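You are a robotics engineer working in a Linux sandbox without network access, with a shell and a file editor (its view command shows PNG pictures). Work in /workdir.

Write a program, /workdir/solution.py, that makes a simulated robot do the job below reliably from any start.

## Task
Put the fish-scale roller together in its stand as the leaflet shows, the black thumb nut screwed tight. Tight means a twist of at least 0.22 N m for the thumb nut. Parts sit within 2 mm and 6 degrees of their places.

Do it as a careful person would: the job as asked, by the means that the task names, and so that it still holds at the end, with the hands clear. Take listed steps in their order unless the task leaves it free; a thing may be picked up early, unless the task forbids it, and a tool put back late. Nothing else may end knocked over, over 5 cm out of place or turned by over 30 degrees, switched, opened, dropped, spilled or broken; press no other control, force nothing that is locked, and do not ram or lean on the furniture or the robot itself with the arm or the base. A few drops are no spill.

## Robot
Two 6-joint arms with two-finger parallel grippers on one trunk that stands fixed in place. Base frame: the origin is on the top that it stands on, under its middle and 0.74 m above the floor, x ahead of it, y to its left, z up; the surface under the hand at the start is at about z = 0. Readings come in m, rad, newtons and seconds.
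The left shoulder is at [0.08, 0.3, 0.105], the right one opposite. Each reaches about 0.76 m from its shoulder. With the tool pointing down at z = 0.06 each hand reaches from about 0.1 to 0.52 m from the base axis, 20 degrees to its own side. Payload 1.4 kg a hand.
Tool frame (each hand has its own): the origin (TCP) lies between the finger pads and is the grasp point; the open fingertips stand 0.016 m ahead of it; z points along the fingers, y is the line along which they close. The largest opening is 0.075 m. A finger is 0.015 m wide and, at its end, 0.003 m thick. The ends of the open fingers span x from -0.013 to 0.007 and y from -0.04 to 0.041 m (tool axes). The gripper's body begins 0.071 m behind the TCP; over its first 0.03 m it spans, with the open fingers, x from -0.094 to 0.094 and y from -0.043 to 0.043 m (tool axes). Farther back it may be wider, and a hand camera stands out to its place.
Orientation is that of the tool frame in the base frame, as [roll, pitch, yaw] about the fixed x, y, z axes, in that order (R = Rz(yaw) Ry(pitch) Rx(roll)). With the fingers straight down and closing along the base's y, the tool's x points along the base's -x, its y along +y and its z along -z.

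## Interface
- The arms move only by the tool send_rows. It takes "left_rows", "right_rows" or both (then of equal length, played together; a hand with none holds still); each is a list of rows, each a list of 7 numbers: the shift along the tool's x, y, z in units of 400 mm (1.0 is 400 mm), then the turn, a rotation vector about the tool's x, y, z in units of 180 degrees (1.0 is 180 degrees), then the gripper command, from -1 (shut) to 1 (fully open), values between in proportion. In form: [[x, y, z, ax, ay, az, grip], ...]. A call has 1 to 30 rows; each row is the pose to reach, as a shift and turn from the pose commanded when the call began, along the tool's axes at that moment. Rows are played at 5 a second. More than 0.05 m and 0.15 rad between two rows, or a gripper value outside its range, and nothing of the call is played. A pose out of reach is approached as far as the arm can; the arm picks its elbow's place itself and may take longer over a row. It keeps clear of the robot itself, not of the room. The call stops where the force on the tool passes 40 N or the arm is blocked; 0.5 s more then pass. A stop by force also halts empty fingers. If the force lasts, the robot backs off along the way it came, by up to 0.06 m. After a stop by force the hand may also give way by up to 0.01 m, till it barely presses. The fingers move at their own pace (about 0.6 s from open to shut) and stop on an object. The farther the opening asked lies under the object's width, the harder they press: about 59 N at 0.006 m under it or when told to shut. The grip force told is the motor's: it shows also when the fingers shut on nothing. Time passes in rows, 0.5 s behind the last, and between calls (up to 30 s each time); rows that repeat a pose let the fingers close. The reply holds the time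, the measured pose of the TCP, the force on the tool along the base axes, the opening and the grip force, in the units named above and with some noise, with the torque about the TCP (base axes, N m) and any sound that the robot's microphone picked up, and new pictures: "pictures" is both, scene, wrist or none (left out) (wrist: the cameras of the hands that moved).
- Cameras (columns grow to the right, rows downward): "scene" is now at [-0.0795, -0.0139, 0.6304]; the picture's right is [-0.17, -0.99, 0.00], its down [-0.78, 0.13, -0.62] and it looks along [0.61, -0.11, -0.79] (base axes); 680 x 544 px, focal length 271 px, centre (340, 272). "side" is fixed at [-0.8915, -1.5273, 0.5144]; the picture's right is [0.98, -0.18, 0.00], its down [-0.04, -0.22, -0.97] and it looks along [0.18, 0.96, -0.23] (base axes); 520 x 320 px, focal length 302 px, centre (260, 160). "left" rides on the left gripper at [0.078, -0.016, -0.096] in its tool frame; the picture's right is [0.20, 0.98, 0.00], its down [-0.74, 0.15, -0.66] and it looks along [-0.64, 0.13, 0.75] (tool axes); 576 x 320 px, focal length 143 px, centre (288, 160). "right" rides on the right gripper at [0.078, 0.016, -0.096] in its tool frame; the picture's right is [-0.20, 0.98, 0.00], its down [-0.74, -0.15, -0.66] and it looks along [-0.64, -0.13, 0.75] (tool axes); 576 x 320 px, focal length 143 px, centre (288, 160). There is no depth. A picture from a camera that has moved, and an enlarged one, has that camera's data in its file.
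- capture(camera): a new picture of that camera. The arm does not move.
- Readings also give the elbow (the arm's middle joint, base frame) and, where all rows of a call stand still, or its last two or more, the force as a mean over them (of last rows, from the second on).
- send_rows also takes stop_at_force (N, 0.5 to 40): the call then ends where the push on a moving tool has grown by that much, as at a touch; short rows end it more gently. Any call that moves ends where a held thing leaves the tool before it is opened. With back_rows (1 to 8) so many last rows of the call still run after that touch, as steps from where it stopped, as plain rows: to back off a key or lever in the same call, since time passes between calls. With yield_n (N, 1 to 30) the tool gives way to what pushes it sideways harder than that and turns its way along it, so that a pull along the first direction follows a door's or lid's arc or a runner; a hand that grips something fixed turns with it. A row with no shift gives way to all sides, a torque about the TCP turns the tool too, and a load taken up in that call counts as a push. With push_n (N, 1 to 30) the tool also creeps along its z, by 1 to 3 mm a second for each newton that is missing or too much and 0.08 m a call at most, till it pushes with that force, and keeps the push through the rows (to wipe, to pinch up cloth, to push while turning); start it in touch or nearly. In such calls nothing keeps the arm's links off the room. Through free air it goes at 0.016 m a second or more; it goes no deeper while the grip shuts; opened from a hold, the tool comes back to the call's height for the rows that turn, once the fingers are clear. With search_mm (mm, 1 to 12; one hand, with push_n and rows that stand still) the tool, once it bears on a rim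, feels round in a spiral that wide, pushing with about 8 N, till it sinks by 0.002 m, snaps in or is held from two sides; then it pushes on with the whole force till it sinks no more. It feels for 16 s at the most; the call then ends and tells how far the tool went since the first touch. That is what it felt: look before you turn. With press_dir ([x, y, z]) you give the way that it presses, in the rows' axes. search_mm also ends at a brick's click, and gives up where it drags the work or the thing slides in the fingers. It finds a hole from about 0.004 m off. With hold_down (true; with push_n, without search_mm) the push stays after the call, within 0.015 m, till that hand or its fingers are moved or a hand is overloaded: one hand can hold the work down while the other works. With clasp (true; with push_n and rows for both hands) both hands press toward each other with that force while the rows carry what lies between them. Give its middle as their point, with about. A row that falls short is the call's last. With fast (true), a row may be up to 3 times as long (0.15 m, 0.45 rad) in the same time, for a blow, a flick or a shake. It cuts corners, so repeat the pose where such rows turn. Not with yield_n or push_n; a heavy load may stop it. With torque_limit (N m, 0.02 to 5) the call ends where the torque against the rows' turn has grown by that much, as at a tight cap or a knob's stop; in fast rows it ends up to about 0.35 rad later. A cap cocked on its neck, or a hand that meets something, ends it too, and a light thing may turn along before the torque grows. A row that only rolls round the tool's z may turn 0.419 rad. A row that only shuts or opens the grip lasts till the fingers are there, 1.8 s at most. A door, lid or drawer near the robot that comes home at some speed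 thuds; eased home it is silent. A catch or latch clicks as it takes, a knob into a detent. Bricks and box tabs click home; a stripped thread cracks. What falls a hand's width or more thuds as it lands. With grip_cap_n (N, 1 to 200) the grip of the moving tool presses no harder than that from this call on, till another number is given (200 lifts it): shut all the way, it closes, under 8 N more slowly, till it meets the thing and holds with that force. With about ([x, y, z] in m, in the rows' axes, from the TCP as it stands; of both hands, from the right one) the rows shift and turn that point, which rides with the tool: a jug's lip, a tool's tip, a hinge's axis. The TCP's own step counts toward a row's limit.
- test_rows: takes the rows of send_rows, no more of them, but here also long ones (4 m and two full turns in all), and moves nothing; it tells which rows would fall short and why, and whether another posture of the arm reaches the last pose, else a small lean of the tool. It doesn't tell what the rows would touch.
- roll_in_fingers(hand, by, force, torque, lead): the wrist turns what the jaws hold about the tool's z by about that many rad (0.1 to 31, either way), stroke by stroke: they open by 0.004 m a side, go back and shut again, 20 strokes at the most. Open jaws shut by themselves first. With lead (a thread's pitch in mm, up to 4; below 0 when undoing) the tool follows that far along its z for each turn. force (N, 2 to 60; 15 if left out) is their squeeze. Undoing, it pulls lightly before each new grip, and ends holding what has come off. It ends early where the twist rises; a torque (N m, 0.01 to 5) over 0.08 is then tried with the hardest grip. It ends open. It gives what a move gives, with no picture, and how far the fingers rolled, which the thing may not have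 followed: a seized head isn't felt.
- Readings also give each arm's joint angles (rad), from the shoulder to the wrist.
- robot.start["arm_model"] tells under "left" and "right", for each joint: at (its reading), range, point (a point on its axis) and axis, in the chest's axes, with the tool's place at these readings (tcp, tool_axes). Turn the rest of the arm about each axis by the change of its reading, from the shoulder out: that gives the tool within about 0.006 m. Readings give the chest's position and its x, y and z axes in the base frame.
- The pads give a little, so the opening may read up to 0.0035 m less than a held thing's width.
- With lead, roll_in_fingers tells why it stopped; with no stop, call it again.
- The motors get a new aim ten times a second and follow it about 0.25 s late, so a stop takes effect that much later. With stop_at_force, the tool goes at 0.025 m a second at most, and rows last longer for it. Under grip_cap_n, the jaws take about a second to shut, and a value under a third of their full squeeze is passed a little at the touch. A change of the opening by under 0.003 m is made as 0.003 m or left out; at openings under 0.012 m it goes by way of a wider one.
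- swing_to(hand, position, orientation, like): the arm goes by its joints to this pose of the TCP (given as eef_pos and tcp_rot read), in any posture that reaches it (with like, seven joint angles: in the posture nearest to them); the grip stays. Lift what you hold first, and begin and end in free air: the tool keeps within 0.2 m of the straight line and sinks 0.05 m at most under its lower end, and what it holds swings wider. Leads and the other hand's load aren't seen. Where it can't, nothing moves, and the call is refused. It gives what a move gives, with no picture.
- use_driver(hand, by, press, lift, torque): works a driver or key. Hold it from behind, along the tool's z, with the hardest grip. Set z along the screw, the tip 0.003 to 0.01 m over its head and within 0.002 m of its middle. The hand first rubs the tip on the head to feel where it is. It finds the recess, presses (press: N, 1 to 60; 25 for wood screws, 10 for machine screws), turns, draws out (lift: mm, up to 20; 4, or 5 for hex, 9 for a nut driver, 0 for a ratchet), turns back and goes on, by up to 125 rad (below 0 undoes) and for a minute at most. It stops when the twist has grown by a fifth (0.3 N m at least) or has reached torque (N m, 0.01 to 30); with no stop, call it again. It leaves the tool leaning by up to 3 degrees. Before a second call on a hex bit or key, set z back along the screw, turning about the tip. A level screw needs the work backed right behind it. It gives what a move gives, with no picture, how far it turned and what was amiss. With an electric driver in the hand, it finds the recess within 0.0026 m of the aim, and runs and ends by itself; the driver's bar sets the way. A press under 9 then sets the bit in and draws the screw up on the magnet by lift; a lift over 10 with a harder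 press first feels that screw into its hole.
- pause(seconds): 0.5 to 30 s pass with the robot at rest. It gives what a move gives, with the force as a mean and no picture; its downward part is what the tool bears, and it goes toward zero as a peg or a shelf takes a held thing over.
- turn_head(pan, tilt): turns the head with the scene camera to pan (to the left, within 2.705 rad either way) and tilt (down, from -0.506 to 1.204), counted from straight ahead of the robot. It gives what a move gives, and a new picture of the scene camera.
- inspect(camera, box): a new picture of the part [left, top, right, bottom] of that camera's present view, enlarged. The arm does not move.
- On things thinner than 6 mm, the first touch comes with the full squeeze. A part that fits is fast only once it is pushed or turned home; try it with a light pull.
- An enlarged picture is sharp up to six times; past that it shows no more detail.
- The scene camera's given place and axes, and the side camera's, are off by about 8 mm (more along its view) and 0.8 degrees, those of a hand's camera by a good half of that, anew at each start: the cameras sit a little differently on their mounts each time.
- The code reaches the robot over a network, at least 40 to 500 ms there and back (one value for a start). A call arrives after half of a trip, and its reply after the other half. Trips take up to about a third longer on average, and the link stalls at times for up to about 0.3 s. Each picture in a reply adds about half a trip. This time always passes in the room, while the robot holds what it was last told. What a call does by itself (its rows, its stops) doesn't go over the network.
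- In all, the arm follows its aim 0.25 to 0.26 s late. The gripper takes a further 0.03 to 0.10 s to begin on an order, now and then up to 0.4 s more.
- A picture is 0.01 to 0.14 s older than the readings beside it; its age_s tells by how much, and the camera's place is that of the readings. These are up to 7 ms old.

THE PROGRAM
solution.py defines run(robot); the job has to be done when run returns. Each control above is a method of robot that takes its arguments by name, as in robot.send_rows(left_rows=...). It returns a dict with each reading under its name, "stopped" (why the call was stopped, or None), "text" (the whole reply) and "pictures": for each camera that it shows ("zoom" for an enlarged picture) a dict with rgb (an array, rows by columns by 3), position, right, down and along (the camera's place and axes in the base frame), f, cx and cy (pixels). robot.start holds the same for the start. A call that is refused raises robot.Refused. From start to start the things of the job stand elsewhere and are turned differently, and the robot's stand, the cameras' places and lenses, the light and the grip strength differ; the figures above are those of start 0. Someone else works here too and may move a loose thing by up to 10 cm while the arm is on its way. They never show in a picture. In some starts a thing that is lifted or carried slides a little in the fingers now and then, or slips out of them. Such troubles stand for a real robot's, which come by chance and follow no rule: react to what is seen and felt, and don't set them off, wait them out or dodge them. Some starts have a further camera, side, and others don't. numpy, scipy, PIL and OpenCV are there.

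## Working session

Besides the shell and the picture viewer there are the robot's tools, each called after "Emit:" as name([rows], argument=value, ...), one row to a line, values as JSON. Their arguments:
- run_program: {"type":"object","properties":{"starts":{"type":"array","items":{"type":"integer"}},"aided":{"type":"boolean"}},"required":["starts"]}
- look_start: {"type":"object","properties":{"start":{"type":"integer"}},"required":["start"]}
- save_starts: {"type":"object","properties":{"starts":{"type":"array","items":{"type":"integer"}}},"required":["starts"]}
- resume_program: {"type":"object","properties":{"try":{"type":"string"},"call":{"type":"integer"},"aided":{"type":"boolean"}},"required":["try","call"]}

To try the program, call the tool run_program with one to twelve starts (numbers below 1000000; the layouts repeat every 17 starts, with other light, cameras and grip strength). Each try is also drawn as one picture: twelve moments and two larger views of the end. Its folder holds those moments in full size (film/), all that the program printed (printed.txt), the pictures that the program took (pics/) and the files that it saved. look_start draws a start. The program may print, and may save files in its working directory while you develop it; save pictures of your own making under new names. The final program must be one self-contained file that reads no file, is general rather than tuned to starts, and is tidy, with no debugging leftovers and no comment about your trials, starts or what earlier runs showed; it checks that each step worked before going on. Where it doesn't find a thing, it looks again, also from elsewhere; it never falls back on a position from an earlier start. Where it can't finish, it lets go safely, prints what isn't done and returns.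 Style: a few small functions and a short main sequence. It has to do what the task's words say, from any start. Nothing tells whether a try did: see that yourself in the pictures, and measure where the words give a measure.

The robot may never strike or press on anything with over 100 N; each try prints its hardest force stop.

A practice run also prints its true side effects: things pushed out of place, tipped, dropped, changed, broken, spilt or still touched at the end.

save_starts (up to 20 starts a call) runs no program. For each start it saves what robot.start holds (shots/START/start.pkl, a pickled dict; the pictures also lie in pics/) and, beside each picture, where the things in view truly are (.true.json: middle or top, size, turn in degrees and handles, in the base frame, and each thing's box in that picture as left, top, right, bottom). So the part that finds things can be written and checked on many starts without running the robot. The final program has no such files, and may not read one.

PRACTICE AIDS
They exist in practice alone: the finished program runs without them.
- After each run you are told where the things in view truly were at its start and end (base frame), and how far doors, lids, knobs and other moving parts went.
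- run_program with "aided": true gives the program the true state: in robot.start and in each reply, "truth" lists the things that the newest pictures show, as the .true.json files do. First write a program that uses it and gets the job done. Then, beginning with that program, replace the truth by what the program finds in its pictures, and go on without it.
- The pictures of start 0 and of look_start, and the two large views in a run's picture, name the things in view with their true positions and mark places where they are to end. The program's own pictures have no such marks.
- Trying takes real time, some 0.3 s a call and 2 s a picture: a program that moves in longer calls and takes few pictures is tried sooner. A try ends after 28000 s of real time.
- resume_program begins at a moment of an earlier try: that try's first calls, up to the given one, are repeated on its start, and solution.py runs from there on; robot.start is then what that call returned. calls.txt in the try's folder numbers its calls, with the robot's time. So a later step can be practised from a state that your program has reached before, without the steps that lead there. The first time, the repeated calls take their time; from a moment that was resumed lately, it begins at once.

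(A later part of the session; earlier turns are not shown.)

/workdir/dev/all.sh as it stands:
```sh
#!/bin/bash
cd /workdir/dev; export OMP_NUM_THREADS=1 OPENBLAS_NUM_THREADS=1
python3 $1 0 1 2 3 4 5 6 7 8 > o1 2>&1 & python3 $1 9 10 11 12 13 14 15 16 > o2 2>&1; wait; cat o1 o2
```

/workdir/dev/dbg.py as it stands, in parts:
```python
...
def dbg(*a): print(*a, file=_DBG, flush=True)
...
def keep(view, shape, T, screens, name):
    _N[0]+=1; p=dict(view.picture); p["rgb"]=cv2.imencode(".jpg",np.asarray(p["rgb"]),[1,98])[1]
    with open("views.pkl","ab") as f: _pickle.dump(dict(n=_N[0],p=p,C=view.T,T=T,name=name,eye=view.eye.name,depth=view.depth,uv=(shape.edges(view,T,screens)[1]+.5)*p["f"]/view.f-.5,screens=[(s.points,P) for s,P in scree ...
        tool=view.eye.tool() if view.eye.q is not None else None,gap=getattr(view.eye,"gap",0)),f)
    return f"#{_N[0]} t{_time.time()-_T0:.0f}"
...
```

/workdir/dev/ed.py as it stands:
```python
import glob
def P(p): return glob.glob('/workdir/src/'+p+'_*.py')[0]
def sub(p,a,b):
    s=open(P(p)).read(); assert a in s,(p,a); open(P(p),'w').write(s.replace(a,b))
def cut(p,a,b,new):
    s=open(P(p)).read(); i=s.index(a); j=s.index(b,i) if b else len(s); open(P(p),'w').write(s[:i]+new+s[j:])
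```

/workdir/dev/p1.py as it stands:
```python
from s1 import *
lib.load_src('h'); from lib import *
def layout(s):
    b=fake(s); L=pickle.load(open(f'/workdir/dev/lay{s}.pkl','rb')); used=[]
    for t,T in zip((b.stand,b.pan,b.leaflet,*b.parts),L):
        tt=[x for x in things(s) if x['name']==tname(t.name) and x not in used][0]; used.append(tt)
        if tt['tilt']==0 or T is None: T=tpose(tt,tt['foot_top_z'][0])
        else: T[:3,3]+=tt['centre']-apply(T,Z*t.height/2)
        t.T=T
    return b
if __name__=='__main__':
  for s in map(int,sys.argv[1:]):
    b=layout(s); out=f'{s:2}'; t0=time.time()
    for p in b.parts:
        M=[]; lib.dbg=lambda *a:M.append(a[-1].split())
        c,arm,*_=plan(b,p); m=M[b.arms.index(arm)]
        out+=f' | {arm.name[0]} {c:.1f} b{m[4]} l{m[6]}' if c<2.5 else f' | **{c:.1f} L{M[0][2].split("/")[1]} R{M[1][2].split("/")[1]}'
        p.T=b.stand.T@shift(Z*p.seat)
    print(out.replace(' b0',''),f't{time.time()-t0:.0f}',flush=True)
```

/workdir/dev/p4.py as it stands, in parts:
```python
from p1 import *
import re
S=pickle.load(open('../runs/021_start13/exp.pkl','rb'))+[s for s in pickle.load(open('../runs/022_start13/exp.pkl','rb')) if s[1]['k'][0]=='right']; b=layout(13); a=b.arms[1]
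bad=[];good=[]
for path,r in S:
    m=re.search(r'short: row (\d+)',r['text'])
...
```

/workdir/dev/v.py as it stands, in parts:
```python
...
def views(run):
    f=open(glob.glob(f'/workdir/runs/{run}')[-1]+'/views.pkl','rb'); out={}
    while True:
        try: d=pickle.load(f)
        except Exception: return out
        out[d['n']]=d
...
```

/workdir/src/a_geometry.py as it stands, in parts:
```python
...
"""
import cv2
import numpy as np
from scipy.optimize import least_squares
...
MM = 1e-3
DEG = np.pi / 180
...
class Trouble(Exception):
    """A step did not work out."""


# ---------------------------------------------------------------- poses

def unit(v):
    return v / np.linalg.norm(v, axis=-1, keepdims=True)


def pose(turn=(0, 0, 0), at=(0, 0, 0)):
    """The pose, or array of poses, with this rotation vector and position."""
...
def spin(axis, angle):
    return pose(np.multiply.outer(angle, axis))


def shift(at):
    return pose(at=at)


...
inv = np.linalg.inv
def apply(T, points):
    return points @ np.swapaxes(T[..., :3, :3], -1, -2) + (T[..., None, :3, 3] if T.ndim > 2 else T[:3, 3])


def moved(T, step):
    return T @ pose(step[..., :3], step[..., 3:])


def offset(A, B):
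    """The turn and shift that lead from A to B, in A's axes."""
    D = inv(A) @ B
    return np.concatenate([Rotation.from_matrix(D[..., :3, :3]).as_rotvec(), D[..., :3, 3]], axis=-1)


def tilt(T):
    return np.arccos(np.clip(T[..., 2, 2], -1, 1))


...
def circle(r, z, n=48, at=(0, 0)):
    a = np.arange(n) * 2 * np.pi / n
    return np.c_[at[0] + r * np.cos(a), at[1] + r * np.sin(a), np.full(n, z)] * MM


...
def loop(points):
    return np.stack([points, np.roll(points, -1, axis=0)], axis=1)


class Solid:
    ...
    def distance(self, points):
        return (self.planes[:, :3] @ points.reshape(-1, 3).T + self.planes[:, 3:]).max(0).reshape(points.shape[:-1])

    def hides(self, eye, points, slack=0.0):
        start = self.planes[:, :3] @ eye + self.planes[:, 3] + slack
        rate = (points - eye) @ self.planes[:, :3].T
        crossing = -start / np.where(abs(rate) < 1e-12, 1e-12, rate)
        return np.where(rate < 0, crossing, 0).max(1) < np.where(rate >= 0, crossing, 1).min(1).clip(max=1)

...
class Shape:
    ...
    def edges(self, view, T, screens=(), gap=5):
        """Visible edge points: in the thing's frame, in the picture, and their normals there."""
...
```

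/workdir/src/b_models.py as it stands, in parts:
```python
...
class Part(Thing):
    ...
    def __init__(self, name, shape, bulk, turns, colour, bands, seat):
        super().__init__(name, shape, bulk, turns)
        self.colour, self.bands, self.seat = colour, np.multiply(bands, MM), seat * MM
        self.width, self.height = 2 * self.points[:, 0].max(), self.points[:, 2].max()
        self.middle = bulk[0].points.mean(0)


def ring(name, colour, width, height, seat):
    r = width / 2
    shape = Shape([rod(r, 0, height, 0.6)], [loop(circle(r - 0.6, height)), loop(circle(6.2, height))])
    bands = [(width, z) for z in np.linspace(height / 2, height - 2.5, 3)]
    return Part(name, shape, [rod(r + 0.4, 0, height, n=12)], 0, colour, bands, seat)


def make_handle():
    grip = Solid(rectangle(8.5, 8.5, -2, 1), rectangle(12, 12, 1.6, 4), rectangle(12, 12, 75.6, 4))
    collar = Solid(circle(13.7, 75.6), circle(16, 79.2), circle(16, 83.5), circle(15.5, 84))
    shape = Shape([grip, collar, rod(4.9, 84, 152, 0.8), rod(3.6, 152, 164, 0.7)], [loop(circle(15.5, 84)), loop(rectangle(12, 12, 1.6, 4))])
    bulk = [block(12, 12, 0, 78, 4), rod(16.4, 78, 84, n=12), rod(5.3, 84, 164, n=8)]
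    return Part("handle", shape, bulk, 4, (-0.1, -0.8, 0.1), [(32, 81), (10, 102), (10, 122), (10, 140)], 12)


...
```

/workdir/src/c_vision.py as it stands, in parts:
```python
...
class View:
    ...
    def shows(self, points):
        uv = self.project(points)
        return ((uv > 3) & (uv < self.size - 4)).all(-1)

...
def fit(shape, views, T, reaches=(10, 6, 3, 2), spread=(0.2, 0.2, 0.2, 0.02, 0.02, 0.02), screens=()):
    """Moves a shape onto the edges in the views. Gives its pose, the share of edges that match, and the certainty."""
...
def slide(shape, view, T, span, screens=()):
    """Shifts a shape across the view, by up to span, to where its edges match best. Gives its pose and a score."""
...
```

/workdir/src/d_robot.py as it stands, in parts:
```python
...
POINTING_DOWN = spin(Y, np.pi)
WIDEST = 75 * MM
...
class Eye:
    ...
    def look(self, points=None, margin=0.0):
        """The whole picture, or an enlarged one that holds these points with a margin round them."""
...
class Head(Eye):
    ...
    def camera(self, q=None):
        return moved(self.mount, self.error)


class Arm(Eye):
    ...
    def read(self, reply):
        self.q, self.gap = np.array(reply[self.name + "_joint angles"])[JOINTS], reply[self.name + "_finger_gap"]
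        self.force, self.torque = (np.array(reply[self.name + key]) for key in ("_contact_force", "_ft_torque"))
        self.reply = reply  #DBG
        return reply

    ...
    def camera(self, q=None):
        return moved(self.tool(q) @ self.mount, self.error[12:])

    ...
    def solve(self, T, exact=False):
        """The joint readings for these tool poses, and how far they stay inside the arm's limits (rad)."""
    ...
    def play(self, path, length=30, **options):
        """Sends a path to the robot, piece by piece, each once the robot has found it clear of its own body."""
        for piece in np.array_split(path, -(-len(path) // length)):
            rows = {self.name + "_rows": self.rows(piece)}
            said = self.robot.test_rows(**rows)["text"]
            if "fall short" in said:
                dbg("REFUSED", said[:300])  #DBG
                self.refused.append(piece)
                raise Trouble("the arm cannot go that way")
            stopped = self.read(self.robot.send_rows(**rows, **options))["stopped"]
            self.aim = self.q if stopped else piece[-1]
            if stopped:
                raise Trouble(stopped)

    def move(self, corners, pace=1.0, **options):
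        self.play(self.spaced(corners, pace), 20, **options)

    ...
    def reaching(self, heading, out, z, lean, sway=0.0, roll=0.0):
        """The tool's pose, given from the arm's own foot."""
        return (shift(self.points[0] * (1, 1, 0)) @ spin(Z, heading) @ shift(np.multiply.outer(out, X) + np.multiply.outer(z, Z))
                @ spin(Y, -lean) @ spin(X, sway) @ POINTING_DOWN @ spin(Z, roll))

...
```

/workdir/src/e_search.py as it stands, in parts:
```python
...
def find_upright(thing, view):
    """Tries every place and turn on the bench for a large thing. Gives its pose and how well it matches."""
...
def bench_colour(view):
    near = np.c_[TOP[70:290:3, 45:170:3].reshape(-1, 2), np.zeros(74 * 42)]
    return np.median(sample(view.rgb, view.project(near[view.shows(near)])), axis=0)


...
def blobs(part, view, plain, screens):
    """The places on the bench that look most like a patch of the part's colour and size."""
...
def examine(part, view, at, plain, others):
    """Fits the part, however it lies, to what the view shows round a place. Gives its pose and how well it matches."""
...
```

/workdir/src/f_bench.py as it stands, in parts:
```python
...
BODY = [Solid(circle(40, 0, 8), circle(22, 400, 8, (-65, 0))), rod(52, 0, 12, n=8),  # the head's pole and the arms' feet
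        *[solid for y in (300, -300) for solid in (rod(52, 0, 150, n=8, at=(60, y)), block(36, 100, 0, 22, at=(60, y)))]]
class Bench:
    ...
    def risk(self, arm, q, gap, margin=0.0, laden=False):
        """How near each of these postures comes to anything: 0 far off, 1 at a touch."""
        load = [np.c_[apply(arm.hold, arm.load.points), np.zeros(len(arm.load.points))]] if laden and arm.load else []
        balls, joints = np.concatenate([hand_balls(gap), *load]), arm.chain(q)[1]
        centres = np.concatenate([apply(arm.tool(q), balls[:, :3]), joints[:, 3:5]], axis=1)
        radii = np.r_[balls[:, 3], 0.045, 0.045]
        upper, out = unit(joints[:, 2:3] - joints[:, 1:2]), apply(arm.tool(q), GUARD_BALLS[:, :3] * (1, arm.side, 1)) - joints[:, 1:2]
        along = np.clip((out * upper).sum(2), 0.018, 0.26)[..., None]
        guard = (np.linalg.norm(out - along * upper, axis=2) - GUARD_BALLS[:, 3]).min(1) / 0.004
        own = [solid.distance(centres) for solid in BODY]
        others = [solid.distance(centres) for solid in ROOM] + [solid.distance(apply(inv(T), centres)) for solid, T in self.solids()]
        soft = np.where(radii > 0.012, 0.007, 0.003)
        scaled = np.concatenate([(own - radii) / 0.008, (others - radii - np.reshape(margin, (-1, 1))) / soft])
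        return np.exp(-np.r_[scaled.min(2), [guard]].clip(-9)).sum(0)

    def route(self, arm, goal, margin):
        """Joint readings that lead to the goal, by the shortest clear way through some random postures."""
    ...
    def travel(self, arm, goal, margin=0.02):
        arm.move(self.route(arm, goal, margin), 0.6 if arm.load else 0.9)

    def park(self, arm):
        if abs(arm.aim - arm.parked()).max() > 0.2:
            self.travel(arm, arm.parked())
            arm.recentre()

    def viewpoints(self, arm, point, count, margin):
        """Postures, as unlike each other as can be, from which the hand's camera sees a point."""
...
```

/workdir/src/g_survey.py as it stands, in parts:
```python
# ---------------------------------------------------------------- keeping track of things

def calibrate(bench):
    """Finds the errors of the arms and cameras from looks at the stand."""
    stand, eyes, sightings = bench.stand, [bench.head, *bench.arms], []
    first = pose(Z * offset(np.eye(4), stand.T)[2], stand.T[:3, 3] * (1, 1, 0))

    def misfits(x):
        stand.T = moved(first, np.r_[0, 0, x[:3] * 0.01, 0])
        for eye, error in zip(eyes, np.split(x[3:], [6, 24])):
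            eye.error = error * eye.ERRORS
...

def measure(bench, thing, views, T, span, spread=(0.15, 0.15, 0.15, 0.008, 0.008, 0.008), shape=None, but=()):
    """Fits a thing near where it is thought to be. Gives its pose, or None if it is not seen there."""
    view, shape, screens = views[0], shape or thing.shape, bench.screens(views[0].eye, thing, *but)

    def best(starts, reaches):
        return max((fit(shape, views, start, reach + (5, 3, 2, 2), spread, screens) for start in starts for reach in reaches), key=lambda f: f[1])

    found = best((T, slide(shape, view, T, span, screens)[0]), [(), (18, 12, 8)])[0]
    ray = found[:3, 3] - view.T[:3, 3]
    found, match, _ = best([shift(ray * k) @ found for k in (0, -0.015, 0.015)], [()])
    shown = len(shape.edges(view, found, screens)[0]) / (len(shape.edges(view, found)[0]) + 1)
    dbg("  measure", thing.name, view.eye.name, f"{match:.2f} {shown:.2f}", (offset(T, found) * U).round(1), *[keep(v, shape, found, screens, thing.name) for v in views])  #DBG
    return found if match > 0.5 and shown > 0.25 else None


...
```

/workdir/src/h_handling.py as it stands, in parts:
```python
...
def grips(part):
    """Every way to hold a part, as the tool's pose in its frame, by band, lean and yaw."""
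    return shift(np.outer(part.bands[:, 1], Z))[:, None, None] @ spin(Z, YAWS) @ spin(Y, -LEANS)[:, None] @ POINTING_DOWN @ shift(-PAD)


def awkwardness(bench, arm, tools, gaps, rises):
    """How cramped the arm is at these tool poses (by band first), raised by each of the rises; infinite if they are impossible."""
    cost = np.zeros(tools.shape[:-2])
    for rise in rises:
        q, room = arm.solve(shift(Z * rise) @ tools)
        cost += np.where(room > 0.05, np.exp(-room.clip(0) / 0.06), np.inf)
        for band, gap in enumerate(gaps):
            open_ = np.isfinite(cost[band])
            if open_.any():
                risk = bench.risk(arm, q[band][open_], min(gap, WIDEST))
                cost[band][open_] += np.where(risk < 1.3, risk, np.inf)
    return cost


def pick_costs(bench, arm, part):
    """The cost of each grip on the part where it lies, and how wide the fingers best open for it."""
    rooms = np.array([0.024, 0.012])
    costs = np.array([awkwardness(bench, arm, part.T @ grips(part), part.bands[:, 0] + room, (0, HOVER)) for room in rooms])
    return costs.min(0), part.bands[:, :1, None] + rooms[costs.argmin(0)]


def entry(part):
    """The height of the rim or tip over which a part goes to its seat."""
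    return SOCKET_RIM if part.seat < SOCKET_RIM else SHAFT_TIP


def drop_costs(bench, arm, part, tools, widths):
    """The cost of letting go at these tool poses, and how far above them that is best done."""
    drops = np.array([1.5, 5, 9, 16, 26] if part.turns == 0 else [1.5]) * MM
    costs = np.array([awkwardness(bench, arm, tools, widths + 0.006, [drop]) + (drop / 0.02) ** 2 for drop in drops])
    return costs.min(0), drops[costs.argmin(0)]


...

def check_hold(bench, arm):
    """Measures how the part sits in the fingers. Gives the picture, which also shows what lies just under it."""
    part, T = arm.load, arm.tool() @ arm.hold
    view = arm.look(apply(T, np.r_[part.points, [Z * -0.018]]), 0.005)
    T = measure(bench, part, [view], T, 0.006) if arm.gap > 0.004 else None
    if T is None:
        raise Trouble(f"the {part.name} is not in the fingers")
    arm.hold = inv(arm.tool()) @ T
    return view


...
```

View /workdir/pics/a.png

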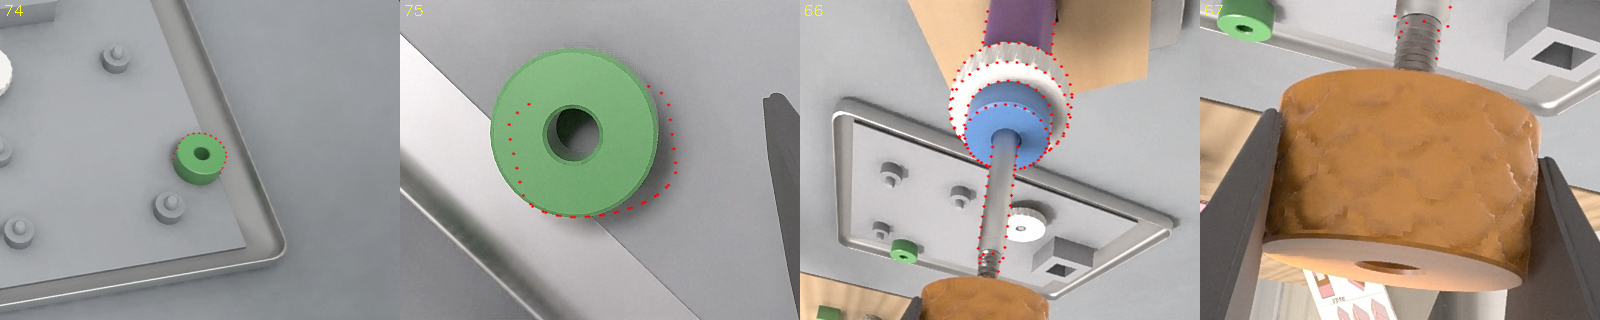

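```bash
cd /workdir/dev; python3 - <<'E'
from ed import *
sub('a','import cv2\n','import re\n\nimport cv2\n')
sub('a','''def tilt(T):''','''def apart(A, B):
    return np.linalg.norm((A - B)[..., :3, 3], axis=-1)


def tilt(T):''')
sub('b','[loop(circle(r - 0.6, height)), loop(circle(6.2, height))]','[loop(circle(radius, z)) for z in (height, 0) for radius in (r - 0.6, 6.1)]')
sub('b','[(32, 81), (10, 102), (10, 122), (10, 140)]','[(32, 81), (10, 102), (10, 124), (29, 50), (29, 28)]')
sub('b','''        self.middle = bulk[0].points.mean(0)
''','''        self.middle = bulk[0].points.mean(0)
        self.missed = []  # places where a hand went for it in vain
''')
# refusals
cut('d','            said = self.robot.test_rows','            stopped =','''            short = re.search(r"fall short: row (\\d+)", self.robot.test_rows(**rows)["text"])
            if short:
                self.refused.append(piece[int(short[1]) - 1])
                dbg("REFUSED", short.string[:200], (self.refused[-1] / DEG).round())  #DBG
                raise Blocked("the arm cannot go that way")
''')
sub('a','''    """A step did not work out."""
''','''    """A step did not work out."""


class Blocked(Trouble):
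    """The robot would not go the way asked."""
''')
sub('f','''        own = [solid.distance(centres) for solid in BODY]
''','''        refused = [np.linalg.norm(q - posture, axis=1) / 0.04 - 2.5 for posture in arm.refused]
        own = [solid.distance(centres) for solid in BODY]
''')
sub('f','[guard]]','[guard, *refused]]')
sub('f','''        arm.move(self.route(arm, goal, margin), 0.6 if arm.load else 0.9)
''','''        for _ in range(6):
            try:
                return arm.move(self.route(arm, goal, margin), 0.6 if arm.load else 0.9)
            except Blocked:
                continue
        raise Trouble("no clear way")
''')
cut('g','def calibrate','def measure','')
cut('g','def measure',None,'''def measure(bench, thing, views, guesses, span, spread=None, shape=None, but=()):
    """Fits a thing near the poses that are guessed for it. Gives its pose, or None if it is not seen there."""
    view, shape, screens = views[0], shape or thing.shape, bench.screens(views[0].eye, thing, *but)
    spread = spread or (0.15, 0.15, 0.15 if thing.turns else 0.001, 0.008, 0.008, 0.008)

    def best(starts, reaches):
        return max((fit(shape, views, start, reach + (5, 3, 2, 2), spread, screens) for start in starts for reach in reaches), key=lambda f: f[1])

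    found = best([*guesses, *[slide(shape, view, T, span, screens)[0] for T in guesses]], [(), (18, 12, 8)])[0]
    ray = found[:3, 3] - view.T[:3, 3]
    found, match, _ = best([shift(ray * k) @ found for k in (0, -0.015, 0.015)], [()])
    shown = len(shape.edges(view, found, screens)[0]) / (len(shape.edges(view, found)[0]) + 1)
    dbg("  measure", thing.name, view.eye.name, f"{match:.2f} {shown:.2f}", (offset(guesses[0], found) * U).round(1), *[keep(v, shape, found, screens, thing.name) for v in views])  #DBG
    return found if match > 0.5 and shown > 0.25 else None


def observe(bench, thing, eye, span=0.012):
    """Measures a thing in a new close picture of the place where it should be."""
    view = eye.look(apply(thing.T, thing.points), span + 0.004)
    return measure(bench, thing, [view], [thing.T], span, None if isinstance(thing, Part) else LEVEL, but=[bench.pan])


def search(bench, thing, eye):
    """Looks for a thing in all that a camera shows. Gives its pose or None."""
    view = eye.look()
    if not isinstance(thing, Part):
        T, match = find_upright(thing, view)
        dbg("search", thing.name, eye.name, T[:3, 3] * 1000, round(match, 2))  #DBG
        if thing is bench.leaflet:
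            return T if match > 0.55 else None
        return measure(bench, thing, [eye.look(apply(T, thing.points), 0.02)], [T], 0.02, LEVEL)
    plain, best = bench_colour(view), (None, 0.62)
    for at in blobs(thing, view, plain, bench.screens(eye, thing, bench.stand, bench.pan) + [(solid, np.eye(4)) for solid in BODY]):
        if best[1] < 0.82 and sum(np.linalg.norm((at - place)[:2]) < 0.025 for place in thing.missed) < 2:
            found = examine(thing, eye.look(at, 0.045 + thing.middle[2] / 2), at, plain, bench.solids(thing))
            dbg("search", thing.name, eye.name, at * 1000, round(found[1], 2))  #DBG
            best = max(best, found, key=lambda f: f[1])
    return best[0]


def locate(bench, thing):
    """Sees with the head's camera whether a thing is where it was, and searches for it if not."""
    T = None if thing.T is None else observe(bench, thing, bench.head)
    thing.T = search(bench, thing, bench.head) if T is None else T


def hunt(bench, thing):
    """Looks for a thing that the head has not found, with the hands' cameras from several places."""
    for arm in bench.arms:
        for heading, out in ((-1.3, 0.25), (-0.6, 0.3), (0.1, 0.25), (0.8, 0.2)):
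            if thing.T is None:
                bench.travel(arm, arm.solve(arm.reaching(arm.side * heading, out, 0.24, 0.3))[0])
                thing.T = search(bench, thing, arm)
        bench.park(arm)
    if thing.T is None:
        raise Trouble(f"the {thing.name} is nowhere to be seen")


def calibrate(bench):
    """Finds the errors of the arms and cameras from looks at the stand."""
    stand, eyes, sightings = bench.stand, [bench.head, *bench.arms], []
    first = pose(Z * offset(np.eye(4), stand.T)[2], stand.T[:3, 3] * (1, 1, 0))

    def misfits(x):
        stand.T = moved(first, np.r_[0, 0, x[:3] * 0.01, 0])
        for eye, error in zip(eyes, np.split(x[3:], [6, 24])):
            eye.error = error * eye.ERRORS
        return np.concatenate([x[3:]] + [weight @ offset(eye.camera(q) @ seen, stand.T) for eye, q, seen, weight in sightings])

    def sight(eye, x):
        view, screens = eye.look(apply(stand.T, stand.points), 0.02), bench.screens(eye, stand)
        starts = [slide(stand.shape, view, moved(stand.T, np.r_[0, 0, turn, 0, 0, rise]), 0.05, screens)[0]
                  for turn in (-0.06, 0, 0.06) for rise in (-0.015, 0, 0.015)]
        T, match, certainty = max((fit(stand.shape, [view], T, (20, 14, 10, 6, 3, 2, 2), screens=screens) for T in starts), key=lambda f: f[1])
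        dbg("sight", eye.name, round(match, 2), offset(stand.T, T) * U)  #DBG
        if match > 0.93:
            doubt = inv(certainty) + np.diag(np.square([0.002] * 3 + [0.0006] * 3))
            sightings.append((eye, eye.q, inv(view.T) @ T, inv(np.linalg.cholesky(doubt))))
            x = least_squares(misfits, x, loss="soft_l1", f_scale=2, max_nfev=6).x
            misfits(x)
        return x

    before = inv(bench.head.camera()) @ stand.T
    x = sight(bench.head, np.zeros(45))
    for arm in bench.arms:
        for q in bench.viewpoints(arm, apply(stand.T, Z * 0.045), 14, 0.04):
            if sum(sighting[0] is arm for sighting in sightings) < 8:
                bench.travel(arm, q, 0.05)
                x = sight(arm, x)
        bench.park(arm)
        T = observe(bench, stand, bench.head)
        if T is None or apart(bench.head.camera() @ before, T) > 0.006:
            raise Trouble("the stand has moved")
        if sum(sighting[0] is arm for sighting in sightings) < 4:
            raise Trouble(f"the {arm.name} hand's camera does not see the stand well")
    dbg("calibrated", np.square(misfits(x)).sum(), len(sightings), stand.T[:3, 3] * 1000, *["\\n" + str(e.error * 1000) for e in eyes])  #DBG


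''')
sub('g','''track of things

''','''track of things

LEVEL = (0.004, 0.004, 0.1, 0.02, 0.02, 0.004)  # how far a thing that stands flat may turn and shift in a fit


''')
E
cat > ../src/h_plan.py <<'E'
# ---------------------------------------------------------------- choosing grips

PAD = np.array([0, 0, 0.008])  # where the fingers hold a thing, in the tool's frame
LEANS = np.r_[-150:-50:10, -50:50:5, 50:141:10] * DEG
YAWS = np.arange(36) * 10 * DEG
HOVER = 0.05
SOCKET_RIM, SHAFT_TIP = 45 * MM, 176 * MM


def grips(part):
    """Every way to hold a part, as the tool's pose in its frame, by band, lean and yaw."""
    return shift(np.outer(part.bands[:, 1], Z))[:, None, None] @ spin(Z, YAWS) @ spin(Y, -LEANS)[:, None] @ POINTING_DOWN @ shift(-PAD)


def lifted(tools, rise):
    """Tool poses raised as straight up as the fingers can go without sweeping what is between them."""
    across = tools[..., :3, 1]
    return shift(unit(Z - across * across[..., 2:] + 1e-9) * rise) @ tools


def entry(part):
    """The height of the rim or tip over which a part goes to its seat."""
    return SOCKET_RIM if part.seat < SOCKET_RIM else SHAFT_TIP


def awkwardness(bench, arm, tools, gaps, rises):
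    """How cramped the arm is at these tool poses (by band first), raised by each of the rises; infinite if they are impossible."""
    cost = np.where(abs(tools[..., 2, 1]) < 0.7, 0, np.inf)
    for rise in rises:
        q, room = arm.solve(lifted(tools, rise))
        cost += np.where(room > 0.05, np.exp(-room.clip(0) / 0.06), np.inf)
        for band, gap in enumerate(gaps):
            possible = np.isfinite(cost[band])
            if possible.any():
                risk = bench.risk(arm, q[band][possible], min(gap, WIDEST))
                cost[band][possible] += np.where(risk < 4, risk + 5 * (risk - 1).clip(0), np.inf)
    return cost


def pick_costs(bench, arm, part):
    """The cost of each grip on the part where it lies, and how wide the fingers best open for it."""
    rooms = np.array([0.024, 0.012])
    costs = np.array([awkwardness(bench, arm, part.T @ grips(part), part.bands[:, 0] + room, (0, HOVER)) for room in rooms])
    return costs.min(0) + 0.3 * np.arange(len(part.bands))[:, None, None], part.bands[:, :1, None] + rooms[costs.argmin(0)]


def drop_costs(bench, arm, part, tools, widths):
    """The cost of letting go at these tool poses, and how far above them that is best done."""
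    drops = np.array([1.5, 5, 9, 16, 26] if part.turns == 0 else [1.5]) * MM
    costs = np.array([awkwardness(bench, arm, tools, widths + 0.006, [drop]) + (drop / 0.02) ** 2 for drop in drops])
    return costs.min(0), drops[costs.argmin(0)]


def seat_costs(bench, arm, part):
    """The cost of each grip for bringing the part to its seat, turned there as suits best."""
    tools = bench.stand.T @ shift(Z * part.seat) @ grips(part)
    cost = drop_costs(bench, arm, part, tools, part.bands[:, 0])[0]
    cost += awkwardness(bench, arm, tools, part.bands[:, 0] + 0.02, [entry(part) - part.seat + 0.02])
    cost += np.where(LEANS > -0.2, (15 if part is bench.parts[-1] else 0.5) * (LEANS - 0.3) ** 2, np.inf)[:, None]
    folds = 4 if part.turns == 4 else len(YAWS)
    return np.tile(cost.reshape(*cost.shape[:2], folds, -1).min(2), folds)


def resting_places(bench, part, count=20):
    """Some poses, free of other things and in the head's sight, in which the part may be laid down for a while."""
    solids = [(solid, T) for solid, T in bench.solids(part) if solid is not bench.pan.bulk[0]] + [(solid, np.eye(4)) for solid in BODY]
    eye, found = bench.head.camera()[:3, 3], []
    for x, y, way in bench.random.uniform((0.15, -0.33, -np.pi), (0.48, 0.48, np.pi), (1500, 3)):
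        lean = bench.random.choice({0: [0, 0, 0, 25], 4: [99], 8: [0, 0, 0, 25, 110]}[part.turns]) * DEG
        T = shift([x, y, 0]) @ spin(Z, way / 2 if part.turns == 4 else way) @ spin(Y, lean) @ shift(-Z * part.height / 2)
        in_pan = bench.pan.bulk[0].distance(apply(inv(bench.pan.T), np.array([x, y, 0.004]))) < 0.01
        T[2, 3] += 0.008 * in_pan - apply(T, part.points)[:, 2].min()
        axis = apply(T, np.outer(np.linspace(0, part.height, 9), Z))
        if all(solid.distance(apply(inv(P), axis)).min() > part.width / 2 + 0.018
               and not solid.hides(apply(inv(P), eye), apply(inv(P), axis), -0.02).any() for solid, P in solids):
            found.append(T)
        if len(found) == count:
            break
    return found


def plan(bench, part):
    """How the part best gets nearer to its seat: the arm, grip and opening, and where to lay it down for a new grip, if at all."""
    upside_down = part.turns == 0 and part.T[:3, 2] @ (0.4, 0, 1) < 0
    here = part.T @ pose(X * np.pi, Z * part.height) if upside_down else part.T
    part.T = None
    seats = np.array([seat_costs(bench, arm, part) for arm in bench.arms])

    def picks_at(T):
        part.T = T
        return np.swapaxes([pick_costs(bench, arm, part) for arm in bench.arms], 0, 1)

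    picks, openings = picks_at(here)
    options = [(picks + seats, None)]
    for rest in resting_places(bench, part) if options[0][0].min() > 2.5 else []:
        there = picks_at(rest)[0]
        onward = min((there + seats).min(), 20 + 5 * tilt(rest))
        options.append((picks + there.min(3, keepdims=True) + onward + 1, rest))
    cost, rest = min(options, key=lambda option: option[0].min())
    best, part.T = np.unravel_index(cost.argmin(), cost.shape), here
    dbg("plan", part.name, f"{bench.arms[best[0]].name} {cost.min():.2f} pick {picks[best]:.2f} band {best[1]} lean {LEANS[best[2]] / DEG:.0f} open {openings[best]:.3f} tilt {tilt(here) / DEG:.0f}", "" if rest is None else (rest[:3, 3] * 1000).round())  #DBG
    if np.isinf(cost.min()):
        raise Trouble(f"no hand can take the {part.name} where it lies")
    return bench.arms[best[0]], grips(part)[best[1:]], openings[best], rest


E
mv ../src/h_handling.py ../src/i_handling.py
python3 - <<'E'
from ed import *
cut('i','PAD =','def check_hold','')
s=open('p1.py').read(); i=s.index("        M=[]")
s=s[:i]+'''        for k in range(4):
            M=[]; lib.dbg=lambda *a:M.append(a[-2].split())
            try: rest=plan(b,p)[3]
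            except Trouble: out+=' | **inf'; break
            m=M[0]; out+=f' {">" if k else "|"} {m[0][0]} {m[1][:-1]}/{m[3][:-1]} b{m[5]} l{m[7]}'
            if rest is None: break
            p.T=rest
        p.T=b.stand.T@shift(Z*p.seat)
    print(out.replace(' b0',''),f't{time.time()-t0:.0f}',flush=True)
'''
open('p1.py','w').write(s)
E
cat s1.py; ./all.sh p1.py
```

```text
from lib import *
import lib,time
lib.dbg=lambda *a:0; load_src('d','e','f','g'); from lib import *
class Fake:
    def __init__(s,D):
        s.D=D; s.start=D['start']; p=D['p']; big=cv2.resize(p['rgb'],None,fx=6,fy=6,interpolation=cv2.INTER_CUBIC)
        for z in D['Z']:
            k=6*p['f']/z['f']; M=np.array([[k,0,6*p['cx']-.5-k*(z['cx']-.5)],[0,k,6*p['cy']-.5-k*(z['cy']-.5)]])
            im=cv2.imdecode(z['rgb'],1); m=cv2.warpAffine(im[...,0]*0+255,M,big.shape[1::-1])>60
            big[m]=cv2.warpAffine(im,M,big.shape[1::-1],borderMode=cv2.BORDER_REPLICATE)[m]
        s.big=big
    def capture(s,camera): return {'pictures':{'scene':s.D['p']}}
    def inspect(s,camera,box):
        l,t,r,b=box; k=680/(r-l); p=s.D['p']
        im=cv2.resize(s.big[6*t:6*b,6*l:6*r],None,fx=k/6,fy=k/6,interpolation=cv2.INTER_AREA)
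        return {'pictures':{'zoom':dict(rgb=im,f=p['f']*k,cx=(p['cx']-l)*k,cy=(p['cy']-t)*k)}}
def tname(n): return {'handle':'roller handle','stand':'roller stand','pan':'roller pan'}.get(n,n.replace('lower ','').replace('upper ',''))
def fake(s):
    D=pickle.load(open(glob.glob(f'/workdir/runs/01[23]_start{s}/log.pkl')[0],'rb')); b=Bench(Fake(D))
    for a in b.arms: a.q=a.aim=a.parked()
    return b
if __name__=='__main__':
  ims=[]
  for s in map(int,sys.argv[1:]):
    b=fake(s); head=b.head; v=head.look(); t0=time.time()
    tr=lambda n:[t for t in things(s) if t['name']==tname(n)]
    stand=b.stand; T,q0=find_upright(stand,v); z=head.look(T[:3,3]+Z*.03,.09); T,q,_=fit(stand.shape,[z],T,(10,6,3,2))
    S=tpose(tr('stand')[0]); S=min((S@spin(Z,k*np.pi/2) for k in range(4)),key=lambda A:np.linalg.norm(offset(A,T)[:3]))
    head.mount=S@inv(T)@head.mount; v=head.look(); out=f'{s}'; stand.T=S
    for th in(b.pan,b.leaflet):
        th.T,q=find_upright(th,v); o=offset(tpose(tr(th.name)[0]),th.T)*U; out+=f' {q:.2f} {o[2]:.0f}d {np.linalg.norm(o[3:]):.0f}'
    plain=bench_colour(v)
    for p in b.parts:
        out+=' |'; bad=[0]; got=None
        for k,at in enumerate(blobs(p,v,plain,b.screens(head,p,b.stand,b.pan)+[(x,np.eye(4)) for x in BODY])):
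            z=head.look(at,.045+p.middle[2]/2); T,q=examine(p,z,at,plain,b.solids(p))
            if T is None: continue
            c=apply(T,Z*p.points[:,2].max()/2); t=min(tr(p.name),key=lambda t:np.linalg.norm(c-t['centre'])); e=np.linalg.norm(c-t['centre'])*1000
            if e<35:
                if got is None and q>.5: out+=f' #{k} {q:.2f} c{stands_out(p,z,T,likeness(z,p.colour,plain)):.1f} e{e:.0f}'+(f' t{tilt(T)/DEG:.0f}/{t["tilt"]}' if abs(tilt(T)/DEG-t["tilt"])>3 else ''); got=T
            else:
                bad.append(q)
                if q>.45:
                    u=z.project(c).astype(int); h=120
                    im=np.pad(draw(z,[(p.shape,T,(255,0,0))]),((h,h),(h,h),(0,0)))[u[1]:u[1]+2*h,u[0]:u[0]+2*h]; ims.append(cv2.resize(im,(160,160),interpolation=cv2.INTER_AREA))
        p.T=got
        if max(bad)>.35: out+=f' X{max(bad):.2f}'
    print(out.replace('0.','.').replace(' #0',''),flush=True)
    pickle.dump([t.T for t in (b.stand,b.pan,b.leaflet,*b.parts)],open(f'lay{s}.pkl','wb'))
  if ims: save(ims[:24],'a'+sys.argv[1],8)
 0 | l 0.5/0.2 l60 | r 1.2/0.6 l50 | l 1.0/0.3 l35 | l 0.6/0.4 b1 l25 | l 0.9/0.4 l15 | l 0.3/0.2 l20 | l 1.9/1.1 b2 l30 t7
 1 | l 0.6/0.2 l60 | r 0.9/0.4 l45 | r 1.0/0.2 l35 | r 0.5/0.3 b1 l25 | r 1.2/0.9 b1 l20 | l 0.3/0.2 l20 | r 0.8/0.5 b1 l20 t7
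 2 | r 3.5/0.3 l120 > l 2.0/0.1 l70 | r 0.9/0.3 l45 | l 1.1/0.2 l35 | l 1.3/0.8 b1 l50 | l 1.2/1.0 b2 l25 | l 0.4/0.3 l25 | l 0.9/0.5 b1 l20 t12
 3 | r 4.8/1.6 b4 l130 > r 1.0/0.5 l70 | r 0.9/0.3 l45 | r 1.0/0.2 l35 | r 0.3/0.1 l40 | r 1.1/0.9 b2 l40 | l 0.4/0.3 l25 | l 0.9/0.5 b1 l20 t13
 4 | l 0.6/0.2 l60 | r 0.9/0.3 l45 | r 1.0/0.3 l35 | r 0.4/0.2 l35 | l 1.2/1.0 b2 l25 | l 0.4/0.2 l20 | l 1.1/0.7 b1 l25 t8
 5 | l 0.5/0.2 l60 | r 0.9/0.3 l45 | r 1.0/0.2 l30 | l 0.5/0.4 b1 l25 | l 1.2/1.1 b2 l25 | l 0.3/0.3 l25 | l 1.6/1.2 b2 l25 t7
 6 | r 0.6/0.3 l60 | r 0.9/0.3 l45 | l 1.0/0.2 l30 | l 0.7/0.5 b1 l45 | l 0.7/0.3 l30 | l 0.3/0.2 l20 | l 1.1/0.7 b1 l25 t8
 7 | r 2.2/0.1 l120 > r 1.0/0.5 l70 | l 1.5/0.5 l40 | l 1.2/0.2 l20 | l 0.7/0.3 b1 l25 | l 1.2/1.0 b2 l30 | l 0.4/0.3 l30 | r 2.4/0.3 l10 > l 0.9/0.0 l20 t20
 8 | r 1.0/0.0 l80 | l 1.3/0.4 l30 | l 1.0/0.2 l30 | l 0.2/0.0 l20 | r 1.6/1.2 b2 l60 | l 0.3/0.2 l20 | l 0.8/0.5 b1 l20 t7
 9 | l 0.5/0.2 l60 | l 1.2/0.3 l30 | l 1.0/0.2 l30 | l 0.5/0.3 b1 l25 | l 1.3/1.2 b2 l25 | l 0.3/0.2 l20 | l 1.6/1.4 b2 l20 t7
10 | r 0.6/0.3 l60 | r 0.9/0.3 l45 | r 1.0/0.2 l30 | r 0.5/0.4 b1 l30 | r 1.1/0.9 b2 l30 | l 0.4/0.3 l25 | l 0.9/0.5 b1 l20 t7
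11 | r 0.5/0.2 l60 | l 1.2/0.3 l30 | l 1.0/0.2 l35 | l 0.7/0.5 b1 l25 | l 1.5/0.7 l70 | l 0.3/0.2 l20 | l 0.9/0.6 b1 l20 t7
12 | r 0.5/0.2 l60 | r 0.9/0.3 l45 | l 1.0/0.2 l30 | l 0.5/0.2 l40 | l 1.1/0.9 b2 l25 | l 0.4/0.2 l20 | l 0.8/0.5 b1 l20 t8
13 | r 0.5/0.2 l60 | r 0.9/0.3 l45 | r 1.0/0.3 l35 | l 0.3/0.1 l20 | r 17.1/14.5 b2 l-30 > l 0.6/0.2 l25 | l 0.3/0.2 l20 | l 0.8/0.5 b1 l20 t18
14 | r 0.6/0.3 l60 | r 0.9/0.4 l45 | l 1.0/0.2 l35 | l 0.3/0.1 l20 | r 1.3/1.0 b2 l45 | l 0.4/0.3 l20 | l 0.8/0.5 b1 l20 t7
15 | l 0.6/0.2 l60 | r 0.9/0.3 l45 | l 1.0/0.2 l30 | l 0.6/0.4 b1 l40 | r 2.4/1.9 b2 l35 | l 0.4/0.3 l25 | l 0.8/0.5 b1 l20 t8
16 | r 4.8/1.8 b3 l120 > l 1.0/0.5 b1 l70 | r 0.8/0.3 l45 | l 1.0/0.2 l30 | l 0.5/0.4 b1 l25 | l 1.1/0.9 b2 l20 | l 0.3/0.3 l20 | l 2.3/1.9 b2 l15 t13
```

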